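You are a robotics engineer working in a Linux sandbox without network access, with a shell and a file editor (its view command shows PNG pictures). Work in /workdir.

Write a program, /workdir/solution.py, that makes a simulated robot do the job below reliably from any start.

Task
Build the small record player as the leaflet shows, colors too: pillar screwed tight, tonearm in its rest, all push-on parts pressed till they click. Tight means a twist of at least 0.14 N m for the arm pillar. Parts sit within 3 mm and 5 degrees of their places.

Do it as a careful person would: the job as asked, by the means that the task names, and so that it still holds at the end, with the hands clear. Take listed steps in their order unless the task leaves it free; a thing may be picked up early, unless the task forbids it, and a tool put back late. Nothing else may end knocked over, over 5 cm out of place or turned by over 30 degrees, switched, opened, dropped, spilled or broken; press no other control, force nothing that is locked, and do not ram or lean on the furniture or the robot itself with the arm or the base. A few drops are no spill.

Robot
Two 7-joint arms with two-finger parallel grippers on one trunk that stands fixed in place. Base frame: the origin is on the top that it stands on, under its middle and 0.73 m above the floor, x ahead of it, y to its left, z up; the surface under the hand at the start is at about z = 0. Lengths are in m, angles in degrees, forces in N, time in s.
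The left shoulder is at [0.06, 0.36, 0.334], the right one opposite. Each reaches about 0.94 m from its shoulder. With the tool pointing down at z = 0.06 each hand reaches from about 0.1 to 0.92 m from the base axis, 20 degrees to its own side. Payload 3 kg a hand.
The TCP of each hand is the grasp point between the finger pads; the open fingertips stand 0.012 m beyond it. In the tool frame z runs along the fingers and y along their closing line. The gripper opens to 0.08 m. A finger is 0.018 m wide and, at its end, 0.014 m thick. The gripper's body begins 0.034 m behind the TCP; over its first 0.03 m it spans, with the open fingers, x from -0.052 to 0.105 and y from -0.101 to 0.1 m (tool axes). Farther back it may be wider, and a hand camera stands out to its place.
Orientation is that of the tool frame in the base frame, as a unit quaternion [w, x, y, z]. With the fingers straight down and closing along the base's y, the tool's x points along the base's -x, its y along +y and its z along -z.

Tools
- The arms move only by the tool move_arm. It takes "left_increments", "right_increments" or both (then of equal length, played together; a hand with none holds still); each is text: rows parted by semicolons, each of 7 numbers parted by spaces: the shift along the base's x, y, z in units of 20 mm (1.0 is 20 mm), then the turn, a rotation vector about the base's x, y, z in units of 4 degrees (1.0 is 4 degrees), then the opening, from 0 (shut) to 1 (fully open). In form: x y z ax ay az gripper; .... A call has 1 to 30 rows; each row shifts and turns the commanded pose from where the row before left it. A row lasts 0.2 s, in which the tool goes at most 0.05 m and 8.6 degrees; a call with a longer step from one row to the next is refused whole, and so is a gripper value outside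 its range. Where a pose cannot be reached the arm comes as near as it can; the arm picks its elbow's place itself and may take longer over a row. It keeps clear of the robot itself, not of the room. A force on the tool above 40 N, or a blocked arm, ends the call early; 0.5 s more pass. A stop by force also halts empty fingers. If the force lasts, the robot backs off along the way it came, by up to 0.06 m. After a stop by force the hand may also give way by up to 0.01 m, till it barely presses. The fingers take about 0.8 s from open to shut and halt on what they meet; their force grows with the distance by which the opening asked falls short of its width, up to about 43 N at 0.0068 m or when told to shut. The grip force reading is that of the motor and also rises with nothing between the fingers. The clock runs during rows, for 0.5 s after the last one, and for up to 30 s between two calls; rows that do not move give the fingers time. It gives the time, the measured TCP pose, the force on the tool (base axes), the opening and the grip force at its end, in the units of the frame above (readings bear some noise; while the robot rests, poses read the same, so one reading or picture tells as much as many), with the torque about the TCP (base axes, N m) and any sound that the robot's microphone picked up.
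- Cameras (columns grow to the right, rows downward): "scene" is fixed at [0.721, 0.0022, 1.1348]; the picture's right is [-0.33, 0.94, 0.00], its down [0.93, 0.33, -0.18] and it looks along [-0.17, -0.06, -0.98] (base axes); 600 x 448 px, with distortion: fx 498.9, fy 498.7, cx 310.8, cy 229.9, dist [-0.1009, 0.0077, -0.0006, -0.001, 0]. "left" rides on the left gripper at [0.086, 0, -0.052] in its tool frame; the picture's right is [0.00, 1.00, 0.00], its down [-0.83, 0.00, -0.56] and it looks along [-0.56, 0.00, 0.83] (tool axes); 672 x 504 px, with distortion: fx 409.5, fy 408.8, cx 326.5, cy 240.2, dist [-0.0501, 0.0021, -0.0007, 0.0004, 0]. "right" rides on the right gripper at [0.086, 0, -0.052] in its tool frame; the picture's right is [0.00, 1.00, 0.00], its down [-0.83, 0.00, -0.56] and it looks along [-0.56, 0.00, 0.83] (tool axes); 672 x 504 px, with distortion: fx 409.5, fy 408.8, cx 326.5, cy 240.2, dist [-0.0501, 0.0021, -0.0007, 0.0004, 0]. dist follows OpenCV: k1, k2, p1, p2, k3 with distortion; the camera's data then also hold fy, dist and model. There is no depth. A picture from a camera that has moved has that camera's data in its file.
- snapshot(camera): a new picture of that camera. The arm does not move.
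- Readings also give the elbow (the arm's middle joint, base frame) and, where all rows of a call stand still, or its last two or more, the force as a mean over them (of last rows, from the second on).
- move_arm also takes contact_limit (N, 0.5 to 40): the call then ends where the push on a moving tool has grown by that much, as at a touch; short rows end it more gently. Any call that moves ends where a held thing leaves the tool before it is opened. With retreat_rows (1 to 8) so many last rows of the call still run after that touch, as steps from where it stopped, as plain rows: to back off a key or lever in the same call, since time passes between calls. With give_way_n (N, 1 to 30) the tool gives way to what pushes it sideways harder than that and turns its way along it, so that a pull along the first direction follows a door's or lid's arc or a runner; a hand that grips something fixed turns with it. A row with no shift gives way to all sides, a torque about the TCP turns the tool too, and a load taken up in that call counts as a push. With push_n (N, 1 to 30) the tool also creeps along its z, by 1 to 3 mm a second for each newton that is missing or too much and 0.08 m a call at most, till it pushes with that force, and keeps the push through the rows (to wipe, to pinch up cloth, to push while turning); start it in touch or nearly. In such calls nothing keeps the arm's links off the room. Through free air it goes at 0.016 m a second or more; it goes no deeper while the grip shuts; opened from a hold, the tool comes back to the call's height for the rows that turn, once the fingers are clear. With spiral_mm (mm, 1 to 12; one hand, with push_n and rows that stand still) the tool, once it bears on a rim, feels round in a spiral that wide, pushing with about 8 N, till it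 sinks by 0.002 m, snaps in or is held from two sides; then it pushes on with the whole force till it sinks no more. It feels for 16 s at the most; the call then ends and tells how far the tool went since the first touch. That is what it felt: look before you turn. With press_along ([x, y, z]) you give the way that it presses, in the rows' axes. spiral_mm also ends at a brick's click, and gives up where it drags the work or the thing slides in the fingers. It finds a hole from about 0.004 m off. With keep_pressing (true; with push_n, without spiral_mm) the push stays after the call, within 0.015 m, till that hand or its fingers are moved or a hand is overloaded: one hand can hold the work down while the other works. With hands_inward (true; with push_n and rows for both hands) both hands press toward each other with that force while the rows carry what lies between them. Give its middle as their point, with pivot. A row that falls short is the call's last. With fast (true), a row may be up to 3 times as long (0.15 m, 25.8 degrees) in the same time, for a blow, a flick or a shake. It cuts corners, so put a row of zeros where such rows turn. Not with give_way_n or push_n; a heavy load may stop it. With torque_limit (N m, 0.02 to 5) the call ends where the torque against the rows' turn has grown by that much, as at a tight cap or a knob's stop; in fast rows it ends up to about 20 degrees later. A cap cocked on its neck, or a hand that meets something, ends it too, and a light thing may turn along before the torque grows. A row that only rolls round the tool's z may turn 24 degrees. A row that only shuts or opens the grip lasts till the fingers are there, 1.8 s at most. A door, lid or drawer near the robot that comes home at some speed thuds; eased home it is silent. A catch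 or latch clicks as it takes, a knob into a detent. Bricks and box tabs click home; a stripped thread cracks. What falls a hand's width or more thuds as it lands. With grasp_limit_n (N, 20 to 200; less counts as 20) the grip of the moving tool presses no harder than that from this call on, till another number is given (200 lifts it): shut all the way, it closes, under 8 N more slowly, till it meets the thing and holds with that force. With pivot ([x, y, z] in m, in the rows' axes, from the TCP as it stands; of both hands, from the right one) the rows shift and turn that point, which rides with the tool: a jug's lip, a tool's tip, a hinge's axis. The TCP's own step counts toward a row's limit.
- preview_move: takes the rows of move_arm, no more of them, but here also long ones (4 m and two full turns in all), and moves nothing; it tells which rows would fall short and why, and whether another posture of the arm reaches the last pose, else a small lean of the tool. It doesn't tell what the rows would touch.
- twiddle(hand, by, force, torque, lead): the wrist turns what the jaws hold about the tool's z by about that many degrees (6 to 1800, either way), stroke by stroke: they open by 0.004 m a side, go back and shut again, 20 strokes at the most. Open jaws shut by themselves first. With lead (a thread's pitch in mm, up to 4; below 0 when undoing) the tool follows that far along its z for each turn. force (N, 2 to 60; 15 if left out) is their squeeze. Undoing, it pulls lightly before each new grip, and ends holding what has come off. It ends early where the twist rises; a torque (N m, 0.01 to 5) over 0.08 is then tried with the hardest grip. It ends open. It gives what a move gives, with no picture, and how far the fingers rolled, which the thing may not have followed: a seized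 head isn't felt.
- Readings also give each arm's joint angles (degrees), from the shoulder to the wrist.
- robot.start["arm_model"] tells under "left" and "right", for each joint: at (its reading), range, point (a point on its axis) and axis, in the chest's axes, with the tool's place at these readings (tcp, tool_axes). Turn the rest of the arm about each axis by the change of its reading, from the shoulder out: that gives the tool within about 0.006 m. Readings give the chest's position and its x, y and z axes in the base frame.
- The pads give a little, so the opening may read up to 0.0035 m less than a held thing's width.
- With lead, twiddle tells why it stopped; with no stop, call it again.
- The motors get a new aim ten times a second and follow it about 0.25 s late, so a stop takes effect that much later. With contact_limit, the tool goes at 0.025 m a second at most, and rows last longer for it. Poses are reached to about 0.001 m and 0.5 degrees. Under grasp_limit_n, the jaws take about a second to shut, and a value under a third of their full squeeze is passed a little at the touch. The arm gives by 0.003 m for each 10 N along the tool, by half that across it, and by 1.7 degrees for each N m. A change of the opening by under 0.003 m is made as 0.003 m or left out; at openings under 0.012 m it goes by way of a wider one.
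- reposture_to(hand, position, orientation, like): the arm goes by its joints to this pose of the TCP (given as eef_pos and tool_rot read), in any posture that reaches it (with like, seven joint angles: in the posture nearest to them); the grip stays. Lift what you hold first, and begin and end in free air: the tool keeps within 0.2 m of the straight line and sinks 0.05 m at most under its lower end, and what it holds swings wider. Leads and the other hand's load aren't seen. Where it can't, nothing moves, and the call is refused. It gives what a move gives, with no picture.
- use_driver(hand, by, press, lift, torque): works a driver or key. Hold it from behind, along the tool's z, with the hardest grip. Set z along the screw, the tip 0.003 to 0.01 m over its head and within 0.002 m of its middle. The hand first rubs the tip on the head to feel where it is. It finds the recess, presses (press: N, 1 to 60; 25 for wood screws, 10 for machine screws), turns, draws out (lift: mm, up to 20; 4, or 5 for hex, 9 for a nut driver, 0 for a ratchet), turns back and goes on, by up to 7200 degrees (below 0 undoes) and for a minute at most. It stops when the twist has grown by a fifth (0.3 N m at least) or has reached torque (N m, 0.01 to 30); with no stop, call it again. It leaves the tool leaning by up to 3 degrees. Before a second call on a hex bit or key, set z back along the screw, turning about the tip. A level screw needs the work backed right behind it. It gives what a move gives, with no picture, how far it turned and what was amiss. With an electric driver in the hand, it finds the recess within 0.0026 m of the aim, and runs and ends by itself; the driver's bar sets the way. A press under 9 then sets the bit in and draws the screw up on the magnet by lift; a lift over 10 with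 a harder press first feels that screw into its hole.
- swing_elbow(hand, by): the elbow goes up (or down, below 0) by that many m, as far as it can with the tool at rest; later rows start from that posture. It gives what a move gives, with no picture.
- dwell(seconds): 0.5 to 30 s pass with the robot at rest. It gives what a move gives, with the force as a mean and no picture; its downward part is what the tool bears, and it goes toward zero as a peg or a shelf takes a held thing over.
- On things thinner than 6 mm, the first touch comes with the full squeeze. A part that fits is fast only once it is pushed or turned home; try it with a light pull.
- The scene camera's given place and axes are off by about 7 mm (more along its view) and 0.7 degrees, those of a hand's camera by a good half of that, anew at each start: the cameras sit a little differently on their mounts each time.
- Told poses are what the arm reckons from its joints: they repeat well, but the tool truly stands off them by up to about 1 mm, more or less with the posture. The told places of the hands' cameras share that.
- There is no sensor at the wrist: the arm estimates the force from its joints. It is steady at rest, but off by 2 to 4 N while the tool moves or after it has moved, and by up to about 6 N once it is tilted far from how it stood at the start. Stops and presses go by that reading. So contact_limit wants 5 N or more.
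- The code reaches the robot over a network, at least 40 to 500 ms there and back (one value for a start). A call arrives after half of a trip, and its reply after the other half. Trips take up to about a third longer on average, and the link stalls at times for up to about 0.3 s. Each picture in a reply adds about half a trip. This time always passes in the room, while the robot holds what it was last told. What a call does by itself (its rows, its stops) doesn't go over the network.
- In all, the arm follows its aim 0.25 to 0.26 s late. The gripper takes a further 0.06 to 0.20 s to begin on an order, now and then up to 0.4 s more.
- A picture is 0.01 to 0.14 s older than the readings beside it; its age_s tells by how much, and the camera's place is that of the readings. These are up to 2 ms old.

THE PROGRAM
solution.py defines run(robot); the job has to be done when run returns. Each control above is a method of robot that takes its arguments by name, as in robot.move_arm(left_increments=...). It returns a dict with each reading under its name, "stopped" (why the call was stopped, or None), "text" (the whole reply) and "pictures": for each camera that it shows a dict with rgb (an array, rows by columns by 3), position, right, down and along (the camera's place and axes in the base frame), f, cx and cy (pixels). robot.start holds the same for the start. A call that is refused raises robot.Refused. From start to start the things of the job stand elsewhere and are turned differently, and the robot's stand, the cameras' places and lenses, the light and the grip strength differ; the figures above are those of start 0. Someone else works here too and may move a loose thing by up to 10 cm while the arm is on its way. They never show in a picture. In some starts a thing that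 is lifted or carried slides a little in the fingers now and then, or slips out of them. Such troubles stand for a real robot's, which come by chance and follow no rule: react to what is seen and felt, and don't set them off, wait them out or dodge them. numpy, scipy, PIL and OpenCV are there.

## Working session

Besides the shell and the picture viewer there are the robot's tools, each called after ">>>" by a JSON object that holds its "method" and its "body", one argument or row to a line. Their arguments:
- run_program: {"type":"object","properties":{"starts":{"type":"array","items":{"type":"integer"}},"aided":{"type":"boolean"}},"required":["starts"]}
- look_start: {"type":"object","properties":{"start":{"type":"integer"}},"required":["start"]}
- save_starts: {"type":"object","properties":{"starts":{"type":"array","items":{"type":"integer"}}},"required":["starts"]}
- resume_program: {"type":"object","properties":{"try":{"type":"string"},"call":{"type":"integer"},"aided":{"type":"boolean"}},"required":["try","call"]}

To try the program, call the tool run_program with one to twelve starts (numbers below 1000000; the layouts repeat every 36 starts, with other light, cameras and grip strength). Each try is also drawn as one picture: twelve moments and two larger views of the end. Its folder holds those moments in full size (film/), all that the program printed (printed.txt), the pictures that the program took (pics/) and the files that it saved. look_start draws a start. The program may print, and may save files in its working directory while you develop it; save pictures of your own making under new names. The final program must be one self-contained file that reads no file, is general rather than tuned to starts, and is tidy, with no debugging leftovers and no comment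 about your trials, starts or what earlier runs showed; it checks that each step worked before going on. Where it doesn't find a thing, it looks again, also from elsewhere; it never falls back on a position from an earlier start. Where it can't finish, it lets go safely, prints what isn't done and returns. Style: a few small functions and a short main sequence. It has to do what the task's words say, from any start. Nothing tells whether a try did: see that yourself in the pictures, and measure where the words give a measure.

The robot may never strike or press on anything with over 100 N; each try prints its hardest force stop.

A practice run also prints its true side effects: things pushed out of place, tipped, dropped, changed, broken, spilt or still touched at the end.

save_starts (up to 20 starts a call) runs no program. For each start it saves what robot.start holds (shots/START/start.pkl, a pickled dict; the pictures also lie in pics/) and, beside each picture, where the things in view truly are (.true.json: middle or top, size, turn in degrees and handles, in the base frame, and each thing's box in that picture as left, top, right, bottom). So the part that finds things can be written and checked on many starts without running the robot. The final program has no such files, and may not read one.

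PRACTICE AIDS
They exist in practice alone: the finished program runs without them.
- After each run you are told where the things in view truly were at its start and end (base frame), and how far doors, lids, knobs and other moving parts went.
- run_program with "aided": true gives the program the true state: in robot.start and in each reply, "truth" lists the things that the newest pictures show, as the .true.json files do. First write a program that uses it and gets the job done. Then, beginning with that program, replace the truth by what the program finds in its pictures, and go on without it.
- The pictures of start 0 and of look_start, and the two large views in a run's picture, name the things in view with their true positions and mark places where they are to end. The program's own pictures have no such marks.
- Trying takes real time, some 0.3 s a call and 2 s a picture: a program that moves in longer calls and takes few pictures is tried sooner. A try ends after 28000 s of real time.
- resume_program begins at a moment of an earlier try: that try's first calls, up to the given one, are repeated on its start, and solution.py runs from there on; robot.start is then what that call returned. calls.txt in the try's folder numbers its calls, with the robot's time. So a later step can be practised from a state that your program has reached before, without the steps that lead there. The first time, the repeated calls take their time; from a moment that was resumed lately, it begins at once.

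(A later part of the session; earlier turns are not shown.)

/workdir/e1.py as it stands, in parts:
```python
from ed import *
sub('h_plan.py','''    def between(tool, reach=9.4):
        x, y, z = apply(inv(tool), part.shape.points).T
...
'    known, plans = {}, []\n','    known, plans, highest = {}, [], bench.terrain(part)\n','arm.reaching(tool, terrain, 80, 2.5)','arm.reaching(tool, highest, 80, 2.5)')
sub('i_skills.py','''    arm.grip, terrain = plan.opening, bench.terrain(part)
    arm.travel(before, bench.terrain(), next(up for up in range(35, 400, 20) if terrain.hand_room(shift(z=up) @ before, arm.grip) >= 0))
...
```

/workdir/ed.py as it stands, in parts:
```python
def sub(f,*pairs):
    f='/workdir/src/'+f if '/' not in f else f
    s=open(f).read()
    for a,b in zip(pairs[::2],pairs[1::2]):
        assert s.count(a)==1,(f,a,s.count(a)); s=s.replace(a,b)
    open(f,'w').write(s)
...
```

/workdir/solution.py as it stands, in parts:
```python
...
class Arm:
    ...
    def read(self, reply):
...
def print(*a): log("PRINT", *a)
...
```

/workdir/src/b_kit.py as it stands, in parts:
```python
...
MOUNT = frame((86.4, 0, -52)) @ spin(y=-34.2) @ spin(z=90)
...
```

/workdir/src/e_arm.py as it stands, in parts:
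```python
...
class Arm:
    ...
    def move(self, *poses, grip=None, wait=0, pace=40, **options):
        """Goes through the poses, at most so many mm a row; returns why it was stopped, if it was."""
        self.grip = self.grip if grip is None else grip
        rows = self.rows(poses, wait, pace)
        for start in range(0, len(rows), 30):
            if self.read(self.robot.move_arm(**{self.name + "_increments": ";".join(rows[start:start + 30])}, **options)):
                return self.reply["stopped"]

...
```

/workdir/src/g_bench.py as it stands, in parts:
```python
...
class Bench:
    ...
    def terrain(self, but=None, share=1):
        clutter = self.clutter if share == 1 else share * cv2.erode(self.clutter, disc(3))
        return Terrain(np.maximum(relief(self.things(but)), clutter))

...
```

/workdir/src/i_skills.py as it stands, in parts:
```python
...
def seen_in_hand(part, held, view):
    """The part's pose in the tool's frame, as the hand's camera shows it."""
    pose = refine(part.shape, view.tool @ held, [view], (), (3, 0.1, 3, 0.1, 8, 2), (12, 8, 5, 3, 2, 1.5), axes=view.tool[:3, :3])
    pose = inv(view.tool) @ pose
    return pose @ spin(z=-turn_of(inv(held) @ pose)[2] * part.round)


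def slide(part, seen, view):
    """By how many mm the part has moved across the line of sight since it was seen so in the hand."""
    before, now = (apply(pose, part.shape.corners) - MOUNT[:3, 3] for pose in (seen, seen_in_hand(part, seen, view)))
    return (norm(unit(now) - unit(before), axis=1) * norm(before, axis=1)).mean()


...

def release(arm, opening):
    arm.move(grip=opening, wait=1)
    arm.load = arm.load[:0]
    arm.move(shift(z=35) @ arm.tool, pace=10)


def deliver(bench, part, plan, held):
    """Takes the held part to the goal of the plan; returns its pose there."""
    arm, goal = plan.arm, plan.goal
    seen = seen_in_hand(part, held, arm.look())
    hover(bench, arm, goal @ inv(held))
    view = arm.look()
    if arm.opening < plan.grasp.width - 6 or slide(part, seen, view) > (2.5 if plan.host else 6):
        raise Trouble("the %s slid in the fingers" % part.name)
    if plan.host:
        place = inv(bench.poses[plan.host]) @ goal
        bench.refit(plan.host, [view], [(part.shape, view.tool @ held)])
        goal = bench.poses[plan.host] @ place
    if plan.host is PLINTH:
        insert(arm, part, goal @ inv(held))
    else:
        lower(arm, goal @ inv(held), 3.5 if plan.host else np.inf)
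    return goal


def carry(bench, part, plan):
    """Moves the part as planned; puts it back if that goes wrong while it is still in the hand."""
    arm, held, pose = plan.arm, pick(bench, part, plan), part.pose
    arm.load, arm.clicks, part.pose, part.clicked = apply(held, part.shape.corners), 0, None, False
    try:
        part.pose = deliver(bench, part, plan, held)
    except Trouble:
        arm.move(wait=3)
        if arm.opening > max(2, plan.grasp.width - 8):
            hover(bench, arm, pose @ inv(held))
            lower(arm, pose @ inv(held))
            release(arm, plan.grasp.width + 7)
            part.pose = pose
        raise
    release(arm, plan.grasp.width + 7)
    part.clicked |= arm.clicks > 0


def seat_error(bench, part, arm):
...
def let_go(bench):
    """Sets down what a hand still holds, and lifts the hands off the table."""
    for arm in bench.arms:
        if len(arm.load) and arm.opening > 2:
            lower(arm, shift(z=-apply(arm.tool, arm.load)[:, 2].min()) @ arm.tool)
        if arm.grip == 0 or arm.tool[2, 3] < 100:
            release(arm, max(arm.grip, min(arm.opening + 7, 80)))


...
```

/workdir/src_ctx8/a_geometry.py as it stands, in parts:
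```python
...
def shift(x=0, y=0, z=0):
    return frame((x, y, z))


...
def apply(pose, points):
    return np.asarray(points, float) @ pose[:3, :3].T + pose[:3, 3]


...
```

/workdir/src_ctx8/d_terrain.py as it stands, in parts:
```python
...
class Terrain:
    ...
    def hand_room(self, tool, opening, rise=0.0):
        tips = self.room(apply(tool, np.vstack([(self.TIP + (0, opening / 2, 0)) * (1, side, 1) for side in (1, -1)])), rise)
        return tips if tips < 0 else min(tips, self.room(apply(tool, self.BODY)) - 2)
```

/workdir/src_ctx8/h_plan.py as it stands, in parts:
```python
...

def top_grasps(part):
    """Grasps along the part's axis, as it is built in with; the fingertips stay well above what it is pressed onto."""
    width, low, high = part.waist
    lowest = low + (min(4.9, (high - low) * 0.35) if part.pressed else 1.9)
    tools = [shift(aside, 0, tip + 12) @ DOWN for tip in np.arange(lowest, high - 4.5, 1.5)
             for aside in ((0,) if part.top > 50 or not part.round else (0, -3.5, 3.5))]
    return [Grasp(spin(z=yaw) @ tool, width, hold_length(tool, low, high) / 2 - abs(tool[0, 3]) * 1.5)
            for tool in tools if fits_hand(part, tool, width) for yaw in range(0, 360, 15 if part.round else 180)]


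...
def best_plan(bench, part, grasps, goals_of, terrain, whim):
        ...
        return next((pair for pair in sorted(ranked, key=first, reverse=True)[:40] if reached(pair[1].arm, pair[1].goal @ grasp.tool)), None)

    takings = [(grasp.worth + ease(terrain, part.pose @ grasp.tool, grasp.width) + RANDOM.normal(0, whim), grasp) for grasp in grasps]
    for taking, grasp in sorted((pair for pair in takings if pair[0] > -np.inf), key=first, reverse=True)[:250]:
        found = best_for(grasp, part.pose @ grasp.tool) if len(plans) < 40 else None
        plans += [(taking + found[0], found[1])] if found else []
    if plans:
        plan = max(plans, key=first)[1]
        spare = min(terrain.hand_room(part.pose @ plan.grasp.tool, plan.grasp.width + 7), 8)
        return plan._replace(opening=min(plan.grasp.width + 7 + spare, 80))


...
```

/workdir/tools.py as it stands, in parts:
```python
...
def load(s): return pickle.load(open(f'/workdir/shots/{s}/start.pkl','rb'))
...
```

```bash
cd /workdir && for f in runs/01[5-9]*/log.txt; do awk -v d=$(echo $f | cut -c6-17) '/^====/{p=$2" "$3} /^seen_in_hand/{a=b; b=$0; sub(/ TRUE.*/,"",b); sub(/.*change/,"",b); t=$0; sub(/.*TRUE/,"",t)} /^slide/&&$2>1.8{print d,p,$2,a,"|",b,t}' $f; done | sed -E 's/ +/ /g; s/\(0s\)//' | cut -c1-190
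```

```text
015_start116 platter #251 2.48 [-1.4 0.1 -0.7][-0.2 -0.2 -0. ] fit 1.26 | [1.9 0.1 0.1][-0.2 3.9 0. ] fit 1.36 d[ 0.2 1.5 -1. ] t4 y105.0 
015_start118 idler cap 2.01 [-0.2 -0. -1.1][ 0.3 19.8 0.1] fit 0.42 | [ 6.8 -0.1 -2.7][ 0.3 -7.2 -0.2] fit 0.88 d[ 2.3 -1.3 -1.1] t0 y-79.0 
015_start121 arm pillar 2.04 [-0.7 -0.1 0.5][ 0. -0.3 -0. ] fit 1.22 | [ 5.3 -0.5 -1.5][ 0.7 -0.4 -0.8] fit 1.11 d[-1.8 -0.6 -3.5] t2 y-15.0 
015_start134 white knob 1.98 [-8.9 0. 5.4][0. 7. 0.] fit 0.09 | [15.6 0.4 -8.9][-1.5 6.7 0.2] fit 0.92 d[-4.7 -8.6 5.4] t0 y-158.0 
016_start155 tonearm #432 1.85 [-0.7 -0.8 0.1][-0. -1.6 1.6] fit 0.96 | [-0.7 0.3 1. ][-0. -3.1 -0.4] fit 1.10 d[ 1.9 0.1 -1.2] t2 y73.0 
017_start199 motor pulley 3.17 [-1.9 -0. 1.9][0.2 0.6 0.3] fit 1.42 | [ 1.8 -0. 2.4][ 0.1 -0.9 0.1] fit 1.53 d[-3.8 -1. 2.4] t4 y-15.0 
017_start199 platter #269 1.94 [ 0.3 0.1 -0.4][-0.2 -0.1 -0. ] fit 1.57 | [-1.9 0. -0.5][-0. -2.4 0. ] fit 1.53 d[-0.2 -1.5 0.9] t2 y-160.0 
017_start202 tonearm #430 1.81 [-0.1 -0.3 -0.6][ 0.1 0.5 -0.5] fit 1.08 | [ 0.8 -0.4 -0.3][ 0. 2.2 -0.6] fit 0.74 d[ 0.4 -0.6 0.2] t1 y90.0 
018_start211 orange knob 1.82 [-1.9 0. 0.9][-0. 0.2 -0. ] fit 1.34 | [-0.7 -0. 2.7][ 0.1 -0.1 0. ] fit 1.35 d[ 1.6 1.9 -1.3] t1 y-120.0 
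018_start215 tonearm #466 2.04 [-0.9 0. -0.5][0. 0.6 0. ] fit 1.04 | [ 1.7 0.1 -0.9][-0.1 2.9 0. ] fit 0.90 d[ 0.1 -0.8 1. ] t0 y90.0 
018_start219 tonearm #445 2.16 [-0.2 -0.5 -0.7][ 0. 0.7 -0.7] fit 0.78 | [ 0.3 -0.2 0.1][ 0. 2.6 -0.4] fit 0.72 d[-0.1 1.3 -2.2] t3 y90.0 
018_start229 arm pillar 1.99 [-11.7 0. 3.7][-0. -3.5 -0. ] fit 1.01 | [11.5 0.2 -4.5][-0.2 2.3 -0.3] fit 1.15 d[-0.8 -0.1 11.4] t0 y-81.0 
018_start233 motor pulley 1.84 [-2.5 -0. 0.9][ 0. -0.4 0.1] fit 1.09 | [-1. 0.2 4.8][-0.4 11.2 -1. ] fit 1.37 d[-0.6 -1. 2.7] t0 y-105.0 
019_start257 tonearm #481 3.31 [-5.7 -0.1 1.9][ 0. -5.1 0.2] fit 1.21 | [ 4.9 0.4 -2.9][-0. 5.7 -0.6] fit 1.18 d[ 5.8 -0.1 5.6] t0 y91.0 
019_start260 arm rest 5.94 [ 4.1 0.3 -3.9][ 0.2 -13. 0.6] fit 0.69 | [-18.5 -0. 9.7][ 0.4 -32.1 0.3] fit 0.97 d[ 4.9 -0. -11.5] t90 y90.0 
019_start260 tonearm #638 2.77 [-3.5 0.1 0.7][ 0. -4.6 -0.2] fit 1.05 | [ 3. -0.3 -1.1][-0. 5.9 0.4] fit 1.17 d[ 4. -0.1 4.2] t1 y90.0 
019_start260 tonearm #638 2.80 [-3.6 -0.1 0.3][ 0. -4.7 0.2] fit 1.06 | [ 3.5 -0.2 -1.5][-0. 5.6 0.4] fit 1.11 d[ 4.2 -0.1 5.2] t0 y90.0 
019_start260 tonearm #638 2.36 [-2.7 -0.2 0.6][ 0. -4. 0.3] fit 1.06 | [ 2.7 -0.2 -1.3][-0. 5. 0.3] fit 1.09 d[ 3.9 -0.4 4. ] t0 y90.0 
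```

```bash
cd /workdir && export OMP_NUM_THREADS=1 OPENBLAS_NUM_THREADS=1; python - <<'E'
from ed import *
sub('h_plan.py','''        spare = min(terrain.hand_room(part.pose @ plan.grasp.tool, plan.grasp.width + 7), 8)
        return plan._replace(opening=min(plan.grasp.width + 7 + spare, 80))
''','''        return plan._replace(opening=opening_for(terrain, part.pose @ plan.grasp.tool, plan.grasp.width))
''','''def top_grasps(part):''','''def opening_for(terrain, tool, width):
    """How far the fingers open round a thing that wide."""
    return min(width + 7 + np.clip(terrain.hand_room(tool, width + 7), 0, 8), 80)


def top_grasps(part):''')
sub('i_skills.py','''def release(arm, opening):
    arm.move(grip=opening, wait=1)
''','''def release(arm, terrain, width):
    arm.move(grip=opening_for(terrain, arm.tool, width), wait=1)
''','''            release(arm, plan.grasp.width + 7)
            part.pose = pose
        raise
    release(arm, plan.grasp.width + 7)
''','''            release(arm, bench.terrain(), plan.grasp.width)
            part.pose = pose
        raise
    release(arm, bench.terrain(part), plan.grasp.width)
''','''        if arm.grip == 0 or arm.tool[2, 3] < 100:
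            release(arm, max(arm.grip, min(arm.opening + 7, 80)))
''','''        if arm.grip == 0:
            release(arm, bench.terrain(), arm.opening)
        elif arm.tool[2, 3] < 100:
            withdraw(arm)
''','''    arm.load = arm.load[:0]
    arm.move(shift(z=35) @ arm.tool, pace=10)
''','''    arm.load = arm.load[:0]
    withdraw(arm)
''','''def release(arm,''','''def withdraw(arm):
    arm.move(shift(z=35) @ arm.tool, pace=10)


def release(arm,''','''        part.clicked |= arm.clicks > 0
    arm.move(shift(z=35) @ arm.tool, pace=10)
''','''        part.clicked |= arm.clicks > 0
    withdraw(arm)
''','slide(part, seen, view) > (2.5 if plan.host else 6):','min(slide(part, pose, view) for pose in (seen, held)) > (2.5 if plan.host else 6):',
'''since it was seen so in the hand."""
    before, now = (apply(pose, part.shape.corners) - MOUNT[:3, 3] for pose in (seen, seen_in_hand(part, seen, view)))''','''from that pose in the hand."""
    before, now = (apply(pose, part.shape.corners) - MOUNT[:3, 3] for pose in (held, seen_in_hand(part, held, view)))''','def slide(part, seen, view):','def slide(part, held, view):')
E
sed -n '/^def slide/,/^def pick/p;/^def withdraw/,/^def seat_error/p;/^def let_go/,$p' src/i_skills.py
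```

```text
def slide(part, held, view):
    """By how many mm the part has moved across the line of sight from that pose in the hand."""
    before, now = (apply(pose, part.shape.corners) - MOUNT[:3, 3] for pose in (held, seen_in_hand(part, held, view)))
    return (norm(unit(now) - unit(before), axis=1) * norm(before, axis=1)).mean()


def pick(bench, part, plan):
def withdraw(arm):
    arm.move(shift(z=35) @ arm.tool, pace=10)


def release(arm, terrain, width):
    arm.move(grip=opening_for(terrain, arm.tool, width), wait=1)
    arm.load = arm.load[:0]
    withdraw(arm)


def deliver(bench, part, plan, held):
    """Takes the held part to the goal of the plan; returns its pose there."""
    arm, goal = plan.arm, plan.goal
    seen = seen_in_hand(part, held, arm.look())
    hover(bench, arm, goal @ inv(held))
    view = arm.look()
    if arm.opening < plan.grasp.width - 6 or min(slide(part, pose, view) for pose in (seen, held)) > (2.5 if plan.host else 6):
        raise Trouble("the %s slid in the fingers" % part.name)
    if plan.host:
        place = inv(bench.poses[plan.host]) @ goal
        bench.refit(plan.host, [view], [(part.shape, view.tool @ held)])
        goal = bench.poses[plan.host] @ place
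    if plan.host is PLINTH:
        insert(arm, part, goal @ inv(held))
    else:
        lower(arm, goal @ inv(held), 3.5 if plan.host else np.inf)
    return goal


def carry(bench, part, plan):
    """Moves the part as planned; puts it back if that goes wrong while it is still in the hand."""
    arm, held, pose = plan.arm, pick(bench, part, plan), part.pose
    arm.load, arm.clicks, part.pose, part.clicked = apply(held, part.shape.corners), 0, None, False
    try:
        part.pose = deliver(bench, part, plan, held)
    except Trouble:
        arm.move(wait=3)
        if arm.opening > max(2, plan.grasp.width - 8):
            hover(bench, arm, pose @ inv(held))
            lower(arm, pose @ inv(held))
            release(arm, bench.terrain(), plan.grasp.width)
            part.pose = pose
        raise
    release(arm, bench.terrain(part), plan.grasp.width)
    part.clicked |= arm.clicks > 0


def seat_error(bench, part, arm):
def let_go(bench):
    """Sets down what a hand still holds, and lifts the hands off the table."""
    for arm in bench.arms:
        if len(arm.load) and arm.opening > 2:
            lower(arm, shift(z=-apply(arm.tool, arm.load)[:, 2].min()) @ arm.tool)
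        if arm.grip == 0:
            release(arm, bench.terrain(), arm.opening)
        elif arm.tool[2, 3] < 100:
            withdraw(arm)


def build(bench, part):
    """Builds one part in, with a new look over the table when it is lost or things keep going wrong."""
    setbacks, unchecked, places = 0, 0, []
    for _ in range(20):
        try:
            if part.pose is None or unchecked > 2:
                unchecked, part.sought, places = 0, part.sought + places[-1:], []
                bench.survey()
            if part.pose is None:
                raise Trouble("the %s is not to be seen" % part.name)
            places.append(part.centre)
            advance(bench, part, setbacks)
        except Trouble as trouble:
            print("Trying again:", trouble)
            setbacks, unchecked = setbacks + 1, unchecked + 1
            let_go(bench)
        if part.built:
            return
    raise Trouble("the %s could not be built in" % part.name)


def run(robot):
    bench = Bench(robot)
    try:
        bench.first_survey()
        for part in KIT:
            build(bench, part)
        for arm in bench.arms:
            bench.park(arm)
    except (Trouble, robot.Refused) as trouble:
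        let_go(bench)
        print("Stopped:", trouble)
        print("Not done:", ", ".join(part.name for part in KIT if not part.built) or "moving the hands aside")
```

```bash
cd /workdir && export OMP_NUM_THREADS=1 OPENBLAS_NUM_THREADS=1; ./mk final; python - <<'E'
import ast,re,collections
s=open('solution.py').read(); t=ast.parse(s)
used=collections.Counter(n.id for n in ast.walk(t) if isinstance(n,ast.Name) and isinstance(n.ctx,ast.Load))+collections.Counter(n.attr for n in ast.walk(t) if isinstance(n,ast.Attribute) and isinstance(n.ctx,ast.Load))
for n in ast.walk(t):
    if isinstance(n,(ast.FunctionDef,ast.ClassDef)) and not used[n.name] and not n.name.startswith('__'): print('unused def',n.name)
    if isinstance(n,ast.Name) and isinstance(n.ctx,ast.Store) and not used[n.id] and n.id!='_': print('unused name',n.id)
    if isinstance(n,ast.Attribute) and isinstance(n.ctx,ast.Store) and not used[n.attr]: print('unused attr',n.attr)
    if isinstance(n,ast.FunctionDef):
        names={m.id for m in ast.walk(n) if isinstance(m,ast.Name)}
        for a in n.args.args:
            if a.arg not in names and a.arg!='self': print('unused arg',n.name,a.arg)
        if n.end_lineno-n.lineno>24: print('long',n.name,n.end_lineno-n.lineno)
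print(max(map(len,s.split('\n'))),sum(len(l)>140 for l in s.split('\n')))
print(re.findall(r'open\(|pickle|truth|debug|trial|\brun \d',s))
E
grep -n "#" solution.py | grep -v "# -----"; timeout 400 python t_hard.py 38 71
```

```text
1372 solution.py
long best_plan 28
unused def run
long __init__ 25
150 7
[]
203:# Each material from shade to glare, as log(red / green), log(blue / green) and log brightness against the board,
204:# and how much it spreads about that line.
38 15 41s  [rest t90 -73,315: _ w-7,|,=]
71 15 42s 
```

```bash
cd /workdir && cp solution.py final_v1.py
```

```text
(no output)
```

>>> {"method": "run_program", "body": {
  "starts": [288,289,292,294,295,297,298,299,301,302],
  "aided": false
}}

```text
start 288: the program ran to its end; ended at 1868 s after 800 calls; force stops 0; side effects: none; picture: runs/020_start288/film.png
truly, at the start (base frame, m): idler wheel middle [0.608, -0.34, 0.014], turned 90.0 degrees; bearing bush middle [0.609, -0.425, 0.02], turned 50.0 degrees; player platter middle [0.389, -0.347, 0.031], turned 90.0 degrees; record weight middle [0.652, -0.255, 0.018], turned -91.0 degrees; kit tonearm middle [0.397, 0.172, 0.02], turned 90.0 degrees; counterweight middle [0.635, 0.34, 0.016], turned -65.0 degrees; speaker unit middle [0.416, 0.357, 0.02], turned -27.0 degrees; motor pulley middle [0.646, -0.398, 0.016], turned -144.0 degrees; idler cap middle [0.402, -0.461, 0.006], turned 35.0 degrees; arm pillar middle [0.613, 0.011, 0.023], turned 57.0 degrees; arm rest middle [0.489, 0.37, 0.008], turned 68.0 degrees; pivot cap middle [0.547, 0.237, 0.016], turned -33.0 degrees; speaker grille middle [0.576, 0.366, 0.015], turned -99.0 degrees; ribbed knob middle [0.591, 0.177, 0.019], turned 77.0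 degrees; ribbed knob middle [0.356, 0.231, 0.019], turned 133.0 degrees; player plinth middle [0.466, -0.05, 0.058], turned 90.0 degrees
truly, at the end (base frame, m): player platter middle [0.465, -0.122, 0.07], turned 96.0 degrees; record weight middle [0.466, -0.122, 0.101], turned -94.0 degrees; kit tonearm middle [0.453, 0.006, 0.085], turned 90.0 degrees; counterweight middle [0.378, 0.005, 0.088], turned -65.0 degrees; arm pillar middle [0.41, 0.006, 0.073], turned -42.0 degrees; arm rest middle [0.485, 0.006, 0.061], turned -90.0 degrees; pivot cap middle [0.41, 0.006, 0.098], turned -37.0 degrees; speaker grille middle [0.425, 0.075, 0.054], turned -77.0 degrees; ribbed knob middle [0.52, 0.047, 0.055], turned 77.0 degrees; ribbed knob middle [0.52, 0.093, 0.055], turned 132.0 degrees; address label middle [0.36, -0.56, 0.077], turned 90.0 degrees; label feeder middle [0.334, -0.56, 0.04], turned 90.0 degrees; red shorts middle [0.296, 0.529, 0.034], its own corners (two of the hem, then the upper outer ends) [[0.342, 0.519, 0.001], [0.333, 0.648, 0.001], [0.229, 0.647, 0.005], [0.203, 0.499, 0.002]], the middle of its top edge [0.276, 0.605, 0.001], 18% lying open; treat box middle [0.502, -0.605, 0.018], turned 93.0 degrees; small brown carton right top flap middle [0.405, -0.76, 0.006], turned to -0.0 degrees (shut 90.0, open 0.0); small brown carton back top flap middle [0.401, -0.79, 0.013], turned to 0.0 degrees (shut 90.0, open 0.0)
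truly, parts that move: small brown carton right top flap turns from 90 (shut) to 0 (open) degrees: -0 at the start, -0 to -0 on the way, -0 at the end; small brown carton back top flap turns from 90 (shut) to 0 (open) degrees: 0 at the start, 0 to 0 on the way, 0 at the end

start 289: the program ran to its end; ended at 879 s after 339 calls; force stops 0; side effects: none; picture: runs/020_start289/film.png
truly, at the start (base frame, m): idler wheel middle [0.526, -0.315, 0.014], turned 10.0 degrees; bearing bush middle [0.36, -0.149, 0.02], turned 79.0 degrees; player platter middle [0.354, -0.441, 0.029], turned -7.0 degrees; record weight middle [0.511, -0.419, 0.018], turned -92.0 degrees; kit tonearm middle [0.411, 0.159, 0.02], turned 100.0 degrees; speaker unit middle [0.619, 0.218, 0.022], turned 80.0 degrees; motor pulley middle [0.658, -0.512, 0.01], turned -82.0 degrees; idler cap middle [0.652, -0.064, 0.014], turned -21.0 degrees; arm pillar middle [0.385, -0.071, 0.023], turned 113.0 degrees; pivot cap middle [0.372, 0.057, 0.016], turned 44.0 degrees; speaker grille middle [0.494, 0.34, 0.009], turned 32.0 degrees; ribbed knob middle [0.589, 0.106, 0.019], turned 169.0 degrees; ribbed knob middle [0.677, 0.12, 0.019], turned 24.0 degrees; player plinth middle [0.516, -0.1, 0.058], turned 90.0 degrees; brown project board middle [0.531, -0.1, 0.012], turned 90.0 degrees; toy fish middle [0.553, -0.565, 0.013], turned 175.0 degrees
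truly, at the end (base frame, m): idler wheel middle [0.526, -0.315, 0.014], turned 10.0 degrees; bearing bush middle [0.516, -0.172, 0.056], turned 65.0 degrees; player platter middle [0.354, -0.441, 0.029], turned -7.0 degrees; record weight middle [0.511, -0.419, 0.018], turned -92.0 degrees; kit tonearm middle [0.411, 0.159, 0.02], turned 100.0 degrees; counterweight middle [0.49, 0.241, 0.016], turned 90.0 degrees; speaker unit middle [0.619, 0.218, 0.022], turned 80.0 degrees; motor pulley middle [0.658, -0.512, 0.01], turned -82.0 degrees; idler cap middle [0.652, -0.064, 0.014], turned -21.0 degrees; arm pillar middle [0.385, -0.071, 0.023], turned 113.0 degrees; arm rest middle [0.374, 0.315, 0.013], turned 179.0 degrees; pivot cap middle [0.372, 0.057, 0.016], turned 44.0 degrees; speaker grille middle [0.494, 0.34, 0.009], turned 32.0 degrees; ribbed knob middle [0.589, 0.106, 0.019], turned 169.0 degrees; ribbed knob middle [0.677, 0.12, 0.019], turned 24.0 degrees; treat box middle [0.552, -0.655, 0.018], turned 93.0 degrees
Trying again: the motor pulley is not where it was
Trying again: the motor pulley is not where it was
Trying again: the motor pulley is not where it was
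Trying again: the motor pulley is not where it was
Trying again: the motor pulley is not where it was
Trying again: the motor pulley is not where it was
Trying again: the motor pulley is not where it was
Trying again: there is no free way for the right arm
Trying again: there is no free way for the right arm
Trying again: there is no free way for the right arm
Trying again: there is no free way for the right arm
Trying again: there is no free way for the right arm
Trying again: there is no free way for the right arm
Trying again: there is no free way for the right arm
Trying again: there is no free way for the right arm
Trying again: there is no free way for the right arm
Trying again: there is no free way for the right arm
Trying again: there is no free way for the right arm
Trying again: there is no free way for the right arm
Trying again: there is no free way for the right arm
Stopped: the motor pulley could not be built in
Not done: motor pulley, idler wheel, idler cap, platter, record weight, arm rest, arm pillar, tonearm, counterweight, pivot cap, speaker, orange knob, white knob, grille

start 292: the program ran to its end; ended at 1821 s after 811 calls; force stops 0; side effects: none; picture: runs/020_start292/film.png
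truly, at the start (base frame, m): idler wheel middle [0.673, -0.025, 0.014], turned 16.0 degrees; bearing bush middle [0.642, -0.159, 0.02], turned 8.0 degrees; player platter middle [0.452, -0.276, 0.031], turned 90.0 degrees; record weight middle [0.674, -0.382, 0.018], turned 155.0 degrees; kit tonearm middle [0.449, 0.249, 0.02], turned 91.0 degrees; counterweight middle [0.562, 0.435, 0.007], turned -119.0 degrees; speaker unit middle [0.445, 0.306, 0.022], turned -96.0 degrees; motor pulley middle [0.712, -0.282, 0.016], turned 132.0 degrees; idler cap middle [0.444, -0.411, 0.006], turned -18.0 degrees; arm pillar middle [0.704, 0.325, 0.022], turned -100.0 degrees; arm rest middle [0.355, 0.345, 0.017], turned 104.0 degrees; pivot cap middle [0.631, 0.257, 0.016], turned 44.0 degrees; speaker grille middle [0.491, 0.414, 0.015], turned 37.0 degrees; ribbed knob middle [0.649, 0.132, 0.019], turned 148.0 degrees; ribbed knob middle [0.714, 0.203, 0.019], turned 111.0 degrees; player plinth middle [0.516, 0.0, 0.058], turned 90.0 degrees
truly, at the end (base frame, m): player platter middle [0.516, -0.073, 0.07], turned 83.0 degrees; record weight middle [0.516, -0.073, 0.101], turned 157.0 degrees; kit tonearm middle [0.504, 0.056, 0.085], turned 91.0 degrees; counterweight middle [0.429, 0.054, 0.088], turned -151.0 degrees; arm pillar middle [0.461, 0.055, 0.073], turned -46.0 degrees; arm rest middle [0.536, 0.055, 0.061], turned 90.0 degrees; pivot cap middle [0.461, 0.055, 0.098], turned 46.0 degrees; speaker grille middle [0.476, 0.124, 0.054], turned -18.0 degrees; ribbed knob middle [0.571, 0.096, 0.055], turned -147.0 degrees; ribbed knob middle [0.571, 0.142, 0.055], turned 117.0 degrees; address label middle [0.41, -0.51, 0.077], turned 90.0 degrees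; red shorts middle [0.346, 0.579, 0.034], its own corners (two of the hem, then the upper outer ends) [[0.392, 0.569, 0.001], [0.383, 0.698, 0.001], [0.279, 0.697, 0.005], [0.253, 0.549, 0.002]], the middle of its top edge [0.326, 0.655, 0.001], 18% lying open; label feeder middle [0.384, -0.51, 0.04], turned 90.0 degrees; carton leaflet middle [0.191, -0.83, 0.135], turned 90.0 degrees; small brown carton back top flap middle [0.451, -0.74, 0.013], turned to 0.0 degrees (shut 90.0, open 0.0); treat box middle [0.552, -0.555, 0.018], turned 93.0 degrees
truly, parts that move: small brown carton back top flap turns from 90 (shut) to 0 (open) degrees: 0 at the start, 0 to 0 on the way, 0 at the end

start 294: the program ran to its end; ended at 1801 s after 804 calls; force stops 0; side effects: none; picture: runs/020_start294/film.png
truly, at the start (base frame, m): idler wheel middle [0.719, -0.175, 0.014], turned -88.0 degrees; bearing bush middle [0.733, -0.091, 0.02], turned -150.0 degrees; player platter middle [0.459, -0.274, 0.031], turned 93.0 degrees; record weight middle [0.665, -0.306, 0.018], turned -117.0 degrees; kit tonearm middle [0.497, 0.272, 0.02], turned 90.0 degrees; counterweight middle [0.639, 0.443, 0.016], turned 14.0 degrees; speaker unit middle [0.575, 0.46, 0.019], turned 16.0 degrees; motor pulley middle [0.604, -0.168, 0.016], turned -119.0 degrees; idler cap middle [0.756, -0.05, 0.014], turned -41.0 degrees; arm pillar middle [0.717, 0.306, 0.023], turned 36.0 degrees; arm rest middle [0.652, 0.378, 0.017], turned -174.0 degrees; pivot cap middle [0.76, 0.434, 0.016], turned -157.0 degrees; speaker grille middle [0.37, 0.406, 0.014], turned -42.0 degrees; ribbed knob middle [0.611, 0.25, 0.019], turned 160.0 degrees; ribbed knob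 middle [0.763, 0.31, 0.019], turned -164.0 degrees; player plinth middle [0.566, 0.05, 0.058], turned 90.0 degrees
truly, at the end (base frame, m): player platter middle [0.565, -0.023, 0.07], turned 92.0 degrees; record weight middle [0.565, -0.024, 0.101], turned -98.0 degrees; kit tonearm middle [0.553, 0.105, 0.085], turned 91.0 degrees; counterweight middle [0.477, 0.104, 0.088], turned 14.0 degrees; arm pillar middle [0.51, 0.105, 0.073], turned -16.0 degrees; arm rest middle [0.585, 0.105, 0.061], turned -90.0 degrees; pivot cap middle [0.51, 0.105, 0.098], turned -157.0 degrees; speaker grille middle [0.525, 0.174, 0.054], turned -46.0 degrees; ribbed knob middle [0.62, 0.146, 0.055], turned 150.0 degrees; ribbed knob middle [0.62, 0.192, 0.055], turned -165.0 degrees; carton leaflet middle [0.241, -0.78, 0.135], turned 90.0 degrees; red shorts middle [0.396, 0.629, 0.034], its own corners (two of the hem, then the upper outer ends) [[0.442, 0.619, 0.001], [0.433, 0.748, 0.001], [0.329, 0.747, 0.005], [0.303, 0.599, 0.002]], the middle of its top edge [0.376, 0.705, 0.001], 18% lying open; address label middle [0.46, -0.46, 0.077], turned 90.0 degrees; label feeder middle [0.434, -0.46, 0.04], turned 90.0 degrees; small brown carton back top flap middle [0.501, -0.69, 0.013], turned to 0.0 degrees (shut 90.0, open 0.0); small brown carton right top flap middle [0.505, -0.66, 0.006], turned to -0.0 degrees (shut 90.0, open 0.0)
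truly, parts that move: small brown carton back top flap turns from 90 (shut) to 0 (open) degrees: 0 at the start, 0 to 0 on the way, 0 at the end; small brown carton right top flap turns from 90 (shut) to 0 (open) degrees: -0 at the start, -0 to -0 on the way, -0 at the end
Trying again: the record weight did not go onto its seat
Trying again: the tonearm slid in the fingers

start 295: the program ran to its end; ended at 2106 s after 980 calls; force stops 0; side effects: none; picture: runs/020_start295/film.png
truly, at the start (base frame, m): idler wheel middle [0.658, -0.29, 0.014], turned 90.0 degrees; bearing bush middle [0.366, -0.056, 0.02], turned 37.0 degrees; player platter middle [0.439, -0.297, 0.031], turned 90.0 degrees; record weight middle [0.646, -0.385, 0.018], turned -9.0 degrees; kit tonearm middle [0.447, 0.222, 0.02], turned 90.0 degrees; counterweight middle [0.694, 0.307, 0.016], turned -8.0 degrees; speaker unit middle [0.549, 0.48, 0.013], turned -176.0 degrees; motor pulley middle [0.567, -0.36, 0.016], turned -155.0 degrees; idler cap middle [0.652, -0.124, 0.014], turned -165.0 degrees; arm pillar middle [0.685, 0.115, 0.023], turned 162.0 degrees; arm rest middle [0.416, 0.398, 0.017], turned 147.0 degrees; pivot cap middle [0.666, 0.186, 0.016], turned 137.0 degrees; speaker grille middle [0.696, 0.383, 0.018], turned -179.0 degrees; ribbed knob middle [0.645, 0.084, 0.019], turned -115.0 degrees; ribbed knob middle [0.603, 0.261, 0.019], turned 175.0 degrees; player plinth middle [0.516, 0.0, 0.058], turned 90.0 degrees
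truly, at the end (base frame, m): player platter middle [0.516, -0.072, 0.07], turned 92.0 degrees; record weight middle [0.516, -0.072, 0.101], turned -13.0 degrees; kit tonearm middle [0.447, 0.222, 0.02], turned 90.0 degrees; counterweight middle [0.694, 0.307, 0.016], turned -8.0 degrees; speaker unit middle [0.549, 0.48, 0.013], turned -176.0 degrees; arm pillar middle [0.685, 0.115, 0.023], turned 162.0 degrees; arm rest middle [0.321, 0.253, 0.009], turned -152.0 degrees; pivot cap middle [0.666, 0.186, 0.016], turned 138.0 degrees; speaker grille middle [0.696, 0.383, 0.018], turned -179.0 degrees; ribbed knob middle [0.645, 0.084, 0.019], turned -115.0 degrees; ribbed knob middle [0.603, 0.261, 0.019], turned 175.0 degrees; red shorts middle [0.346, 0.579, 0.034], its own corners (two of the hem, then the upper outer ends) [[0.392, 0.569, 0.001], [0.383, 0.698, 0.001], [0.279, 0.697, 0.005], [0.253, 0.549, 0.002]], the middle of its top edge [0.326, 0.655, 0.001], 18% lying open; address label middle [0.41, -0.51, 0.077], turned 90.0 degrees; label feeder middle [0.384, -0.51, 0.04], turned 90.0 degrees; carton leaflet middle [0.191, -0.83, 0.135], turned 90.0 degrees; small brown carton back top flap middle [0.451, -0.74, 0.013], turned to 0.0 degrees (shut 90.0, open 0.0)
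truly, parts that move: small brown carton back top flap turns from 90 (shut) to 0 (open) degrees: 0 at the start, 0 to 0 on the way, 0 at the end
Trying again: the arm rest is not where it was
Trying again: the arm rest is not where it was
Trying again: the fingers did not get the arm rest
Trying again: the fingers did not get the arm rest
Trying again: the arm rest has moved
Trying again: the fingers did not get the arm rest
Trying again: the fingers did not get the arm rest
Trying again: the fingers did not get the arm rest
Trying again: the fingers did not get the arm rest
Trying again: the fingers did not get the arm rest
Trying again: the fingers did not get the arm rest
Trying again: the fingers did not get the arm rest
Trying again: the fingers did not get the arm rest
Trying again: the fingers did not get the arm rest
Trying again: the fingers did not get the arm rest
Trying again: the fingers did not get the arm rest
Trying again: the fingers did not get the arm rest
Trying again: the arm rest is not where it was
Stopped: the arm rest could not be built in
Not done: arm rest, arm pillar, tonearm, counterweight, pivot cap, speaker, orange knob, white knob, grille

start 297: the program ran to its end; ended at 1373 s after 750 calls; force stops 1, the hardest at 42 N; side effects: none; picture: runs/020_start297/film.png
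truly, at the start (base frame, m): idler wheel middle [0.674, -0.137, 0.014], turned -128.0 degrees; bearing bush middle [0.651, -0.208, 0.02], turned 67.0 degrees; player platter middle [0.439, -0.297, 0.031], turned 90.0 degrees; record weight middle [0.645, -0.36, 0.018], turned 172.0 degrees; kit tonearm middle [0.447, 0.222, 0.02], turned 90.0 degrees; counterweight middle [0.686, 0.385, 0.016], turned -78.0 degrees; speaker unit middle [0.599, 0.464, 0.013], turned 66.0 degrees; motor pulley middle [0.569, -0.398, 0.016], turned 163.0 degrees; idler cap middle [0.659, -0.28, 0.014], turned 54.0 degrees; arm pillar middle [0.676, -0.002, 0.023], turned -104.0 degrees; arm rest middle [0.598, 0.329, 0.017], turned 6.0 degrees; pivot cap middle [0.435, 0.285, 0.016], turned -30.0 degrees; speaker grille middle [0.328, 0.292, 0.015], turned -27.0 degrees; ribbed knob middle [0.641, 0.222, 0.019], turned -73.0 degrees; ribbed knob middle [0.684, 0.278, 0.019], turned -6.0 degrees; player plinth middle [0.516, 0.0, 0.058], turned 90.0 degrees
truly, at the end (base frame, m): player platter middle [0.516, -0.072, 0.07], turned 92.0 degrees; record weight middle [0.515, -0.072, 0.101], turned -156.0 degrees; kit tonearm middle [0.503, 0.056, 0.085], turned 90.0 degrees; counterweight middle [0.428, 0.056, 0.088], turned -85.0 degrees; arm pillar middle [0.461, 0.056, 0.073], turned -15.0 degrees; arm rest middle [0.536, 0.056, 0.061], turned -90.0 degrees; pivot cap middle [0.461, 0.056, 0.098], turned -25.0 degrees; speaker grille middle [0.476, 0.125, 0.054], turned -13.0 degrees; ribbed knob middle [0.571, 0.097, 0.055], turned -67.0 degrees; ribbed knob middle [0.57, 0.143, 0.055], turned -13.0 degrees; address label middle [0.41, -0.51, 0.077], turned 90.0 degrees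; red shorts middle [0.346, 0.579, 0.034], its own corners (two of the hem, then the upper outer ends) [[0.392, 0.569, 0.001], [0.383, 0.698, 0.001], [0.279, 0.697, 0.005], [0.253, 0.549, 0.002]], the middle of its top edge [0.326, 0.655, 0.001], 18% lying open; label feeder middle [0.384, -0.51, 0.04], turned 90.0 degrees; carton leaflet middle [0.191, -0.83, 0.135], turned 90.0 degrees; small brown carton right top flap middle [0.455, -0.71, 0.006], turned to -0.0 degrees (shut 90.0, open 0.0); small brown carton back top flap middle [0.451, -0.74, 0.013], turned to 0.0 degrees (shut 90.0, open 0.0)
truly, parts that move: small brown carton right top flap turns from 90 (shut) to 0 (open) degrees: -0 at the start, -0 to -0 on the way, -0 at the end; small brown carton back top flap turns from 90 (shut) to 0 (open) degrees: 0 at the start, 0 to 0 on the way, 0 at the end

start 298: the program ran to its end; ended at 1647 s after 767 calls; force stops 0; side effects: none; picture: runs/020_start298/film.png
truly, at the start (base frame, m): idler wheel middle [0.665, 0.043, 0.014], turned -94.0 degrees; bearing bush middle [0.53, -0.362, 0.012], turned 143.0 degrees; player platter middle [0.439, -0.247, 0.031], turned 90.0 degrees; record weight middle [0.661, -0.243, 0.018], turned -107.0 degrees; kit tonearm middle [0.704, 0.198, 0.02], turned 7.0 degrees; counterweight middle [0.632, 0.365, 0.016], turned -91.0 degrees; speaker unit middle [0.662, 0.426, 0.022], turned 143.0 degrees; motor pulley middle [0.677, -0.067, 0.016], turned 102.0 degrees; idler cap middle [0.378, -0.034, 0.014], turned -78.0 degrees; arm pillar middle [0.449, 0.334, 0.023], turned 81.0 degrees; arm rest middle [0.372, 0.4, 0.017], turned -62.0 degrees; pivot cap middle [0.393, 0.336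, 0.016], turned 22.0 degrees; speaker grille middle [0.506, 0.409, 0.018], turned 7.0 degrees; ribbed knob middle [0.57, 0.292, 0.019], turned -13.0 degrees; ribbed knob middle [0.349, 0.317, 0.019], turned 125.0 degrees; player plinth middle [0.516, 0.05, 0.058], turned 90.0 degrees
truly, at the end (base frame, m): player platter middle [0.516, -0.022, 0.07], turned 96.0 degrees; record weight middle [0.516, -0.022, 0.101], turned -102.0 degrees; kit tonearm middle [0.503, 0.106, 0.085], turned 91.0 degrees; counterweight middle [0.428, 0.105, 0.088], turned -116.0 degrees; arm pillar middle [0.46, 0.106, 0.073], turned -110.0 degrees; arm rest middle [0.535, 0.106, 0.061], turned -90.0 degrees; pivot cap middle [0.46, 0.106, 0.098], turned 66.0 degrees; speaker grille middle [0.475, 0.175, 0.054], turned 12.0 degrees; ribbed knob middle [0.57, 0.147, 0.055], turned -6.0 degrees; ribbed knob middle [0.57, 0.193, 0.055], turned 122.0 degrees; red shorts middle [0.346, 0.629, 0.034], its own corners (two of the hem, then the upper outer ends) [[0.392, 0.619, 0.001], [0.383, 0.748, 0.001], [0.279, 0.747, 0.005], [0.253, 0.599, 0.002]], the middle of its top edge [0.326, 0.705, 0.001], 18% lying open; address label middle [0.41, -0.46, 0.077], turned 90.0 degrees; carton leaflet middle [0.191, -0.78, 0.135], turned 90.0 degrees; label feeder middle [0.384, -0.46, 0.04], turned 90.0 degrees; small brown carton back top flap middle [0.451, -0.69, 0.013], turned to 0.0 degrees (shut 90.0, open 0.0); small brown carton back wall middle [0.54, -0.69, 0.013], turned to 178.0 degrees (shut 90.0, open 0.0)
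truly, parts that move: small brown carton back top flap turns from 90 (shut) to 0 (open) degrees: 0 at the start, 0 to 0 on the way, 0 at the end; small brown carton back wall turns from 90 (shut) to 0 (open) degrees: 178 at the start, 178 to 178 on the way, 178 at the end

start 299: the program ran to its end; ended at 1516 s after 765 calls; force stops 0; side effects: none; picture: runs/020_start299/film.png
truly, at the start (base frame, m): idler wheel middle [0.706, -0.18, 0.014], turned -35.0 degrees; bearing bush middle [0.666, -0.259, 0.02], turned 96.0 degrees; player platter middle [0.439, -0.297, 0.031], turned 90.0 degrees; record weight middle [0.593, -0.267, 0.018], turned -168.0 degrees; kit tonearm middle [0.447, 0.222, 0.02], turned 90.0 degrees; counterweight middle [0.627, 0.339, 0.016], turned 78.0 degrees; speaker unit middle [0.573, 0.441, 0.013], turned 126.0 degrees; motor pulley middle [0.693, -0.051, 0.016], turned -124.0 degrees; idler cap middle [0.671, -0.365, 0.014], turned 161.0 degrees; arm pillar middle [0.39, 0.274, 0.023], turned 127.0 degrees; arm rest middle [0.466, 0.393, 0.017], turned -86.0 degrees; pivot cap middle [0.703, 0.245, 0.016], turned 1.0 degrees; speaker grille middle [0.468, 0.314, 0.018], turned 0.0 degrees; ribbed knob middle [0.577, 0.225, 0.019], turned -87.0 degrees; ribbed knob middle [0.681, 0.157, 0.019], turned 167.0 degrees; player plinth middle [0.516, 0.0, 0.058], turned 90.0 degrees
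truly, at the end (base frame, m): player platter middle [0.516, -0.072, 0.07], turned 85.0 degrees; record weight middle [0.516, -0.072, 0.101], turned 54.0 degrees; kit tonearm middle [0.504, 0.056, 0.085], turned 91.0 degrees; counterweight middle [0.429, 0.055, 0.088], turned 76.0 degrees; arm pillar middle [0.461, 0.056, 0.073], turned 8.0 degrees; arm rest middle [0.536, 0.056, 0.061], turned -90.0 degrees; pivot cap middle [0.461, 0.056, 0.098], turned 4.0 degrees; speaker grille middle [0.476, 0.125, 0.054], turned -40.0 degrees; ribbed knob middle [0.571, 0.097, 0.055], turned -89.0 degrees; ribbed knob middle [0.571, 0.143, 0.055], turned -177.0 degrees; address label middle [0.41, -0.51, 0.077], turned 90.0 degrees; red shorts middle [0.346, 0.579, 0.034], its own corners (two of the hem, then the upper outer ends) [[0.392, 0.569, 0.001], [0.383, 0.698, 0.001], [0.279, 0.697, 0.005], [0.253, 0.549, 0.002]], the middle of its top edge [0.326, 0.655, 0.001], 18% lying open; label feeder middle [0.384, -0.51, 0.04], turned 90.0 degrees; carton leaflet middle [0.191, -0.83, 0.135], turned 90.0 degrees; small brown carton right top flap middle [0.455, -0.71, 0.006], turned to -0.0 degrees (shut 90.0, open 0.0); small brown carton back top flap middle [0.451, -0.74, 0.013], turned to 0.0 degrees (shut 90.0, open 0.0)
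truly, parts that move: small brown carton right top flap turns from 90 (shut) to 0 (open) degrees: -0 at the start, -0 to -0 on the way, -0 at the end; small brown carton back top flap turns from 90 (shut) to 0 (open) degrees: 0 at the start, 0 to 0 on the way, 0 at the end
Trying again: the record weight is not where it was

start 301: the program ran to its end; ended at 1770 s after 846 calls; force stops 0; side effects: none; picture: runs/020_start301/film.png
truly, at the start (base frame, m): idler wheel middle [0.656, -0.303, 0.014], turned 144.0 degrees; bearing bush middle [0.645, -0.061, 0.02], turned -31.0 degrees; player platter middle [0.439, -0.297, 0.031], turned 90.0 degrees; record weight middle [0.569, -0.372, 0.018], turned 104.0 degrees; kit tonearm middle [0.398, 0.241, 0.02], turned 93.0 degrees; counterweight middle [0.52, 0.379, 0.016], turned -167.0 degrees; speaker unit middle [0.65, 0.416, 0.018], turned 61.0 degrees; motor pulley middle [0.456, -0.411, 0.008], turned 138.0 degrees; idler cap middle [0.626, -0.22, 0.014], turned 128.0 degrees; arm pillar middle [0.702, 0.32, 0.023], turned 129.0 degrees; arm rest middle [0.596, 0.337, 0.017], turned 115.0 degrees; pivot cap middle [0.668, 0.221, 0.016], turned -101.0 degrees; speaker grille middle [0.325, 0.356, 0.014], turned 145.0 degrees; ribbed knob middle [0.617, 0.226, 0.019], turned 3.0 degrees; ribbed knob middle [0.719, 0.424, 0.012], turned 163.0 degrees; player plinth middle [0.516, 0.0, 0.058], turned 90.0 degrees
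truly, at the end (base frame, m): player platter middle [0.516, -0.072, 0.07], turned 84.0 degrees; record weight middle [0.516, -0.072, 0.101], turned 102.0 degrees; kit tonearm middle [0.504, 0.056, 0.085], turned 90.0 degrees; counterweight middle [0.428, 0.056, 0.088], turned -164.0 degrees; arm pillar middle [0.461, 0.056, 0.073], turned 19.0 degrees; arm rest middle [0.536, 0.056, 0.061], turned -90.0 degrees; pivot cap middle [0.461, 0.056, 0.098], turned -94.0 degrees; speaker grille middle [0.476, 0.125, 0.054], turned 124.0 degrees; ribbed knob middle [0.571, 0.097, 0.055], turned 0.0 degrees; ribbed knob middle [0.571, 0.143, 0.055], turned 47.0 degrees; address label middle [0.41, -0.51, 0.077], turned 90.0 degrees; red shorts middle [0.346, 0.579, 0.034], its own corners (two of the hem, then the upper outer ends) [[0.392, 0.569, 0.001], [0.383, 0.698, 0.001], [0.279, 0.697, 0.005], [0.253, 0.549, 0.002]], the middle of its top edge [0.326, 0.655, 0.001], 18% lying open; label feeder middle [0.384, -0.51, 0.04], turned 90.0 degrees; carton leaflet middle [0.191, -0.83, 0.135], turned 90.0 degrees; small brown carton back top flap middle [0.451, -0.74, 0.013], turned to 0.0 degrees (shut 90.0, open 0.0); treat box middle [0.552, -0.555, 0.018], turned 93.0 degrees
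truly, parts that move: small brown carton back top flap turns from 90 (shut) to 0 (open) degrees: 0 at the start, 0 to 0 on the way, 0 at the end
Trying again: the left arm did not get where it was sent: stopped in row 4 (left hand): the held thing left the tool; the commanded pose is now the measured one
Trying again: the left arm did not get where it was sent: None

start 302: the program ran to its end; ended at 1661 s after 852 calls; force stops 0; side effects: none; picture: runs/020_start302/film.png
truly, at the start (base frame, m): idler wheel middle [0.675, -0.066, 0.014], turned 20.0 degrees; bearing bush middle [0.593, -0.412, 0.016], turned 7.0 degrees; player platter middle [0.439, -0.297, 0.031], turned 90.0 degrees; record weight middle [0.625, -0.358, 0.018], turned -77.0 degrees; kit tonearm middle [0.425, 0.249, 0.02], turned 87.0 degrees; counterweight middle [0.505, 0.472, 0.007], turned 173.0 degrees; speaker unit middle [0.352, 0.375, 0.022], turned -153.0 degrees; motor pulley middle [0.714, -0.272, 0.016], turned -53.0 degrees; idler cap middle [0.694, 0.083, 0.014], turned 131.0 degrees; arm pillar middle [0.687, 0.012, 0.023], turned 140.0 degrees; arm rest middle [0.387, 0.284, 0.017], turned -112.0 degrees; pivot cap middle [0.657, 0.119, 0.016], turned 179.0 degrees; speaker grille middle [0.459, 0.345, 0.018], turned 132.0 degrees; ribbed knob middle [0.653, 0.165, 0.019], turned -125.0 degrees; ribbed knob middle [0.709, 0.31, 0.019], turned 151.0 degrees; player plinth middle [0.516, 0.0, 0.058], turned 90.0 degrees
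truly, at the end (base frame, m): player platter middle [0.512, -0.074, 0.07], turned 118.0 degrees; record weight middle [0.512, -0.074, 0.101], turned -99.0 degrees; kit tonearm middle [0.502, 0.055, 0.085], turned 90.0 degrees; counterweight middle [0.427, 0.055, 0.088], turned -131.0 degrees; arm pillar middle [0.459, 0.055, 0.073], turned -5.0 degrees; arm rest middle [0.534, 0.054, 0.061], turned 89.0 degrees; pivot cap middle [0.459, 0.055, 0.098], turned -176.0 degrees; speaker grille middle [0.475, 0.124, 0.054], turned 171.0 degrees; ribbed knob middle [0.569, 0.095, 0.055], turned -48.0 degrees; ribbed knob middle [0.57, 0.141, 0.055], turned 145.0 degrees; address label middle [0.41, -0.51, 0.077], turned 90.0 degrees; red shorts middle [0.346, 0.579, 0.034], its own corners (two of the hem, then the upper outer ends) [[0.392, 0.569, 0.001], [0.383, 0.698, 0.001], [0.279, 0.697, 0.005], [0.253, 0.549, 0.002]], the middle of its top edge [0.326, 0.655, 0.001], 18% lying open; label feeder middle [0.384, -0.51, 0.04], turned 90.0 degrees; carton leaflet middle [0.191, -0.83, 0.135], turned 90.0 degrees; small brown carton right top flap middle [0.455, -0.71, 0.006], turned to -0.0 degrees (shut 90.0, open 0.0); small brown carton back top flap middle [0.451, -0.74, 0.013], turned to 0.0 degrees (shut 90.0, open 0.0)
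truly, parts that move: small brown carton right top flap turns from 90 (shut) to 0 (open) degrees: -0 at the start, -0 to -0 on the way, -0 at the end; small brown carton back top flap turns from 90 (shut) to 0 (open) degrees: 0 at the start, 0 to 0 on the way, 0 at the end
Trying again: the right arm did not get where it was sent: stopped in row 4 (right hand): the held thing left the tool; the commanded pose is now the measured one
```

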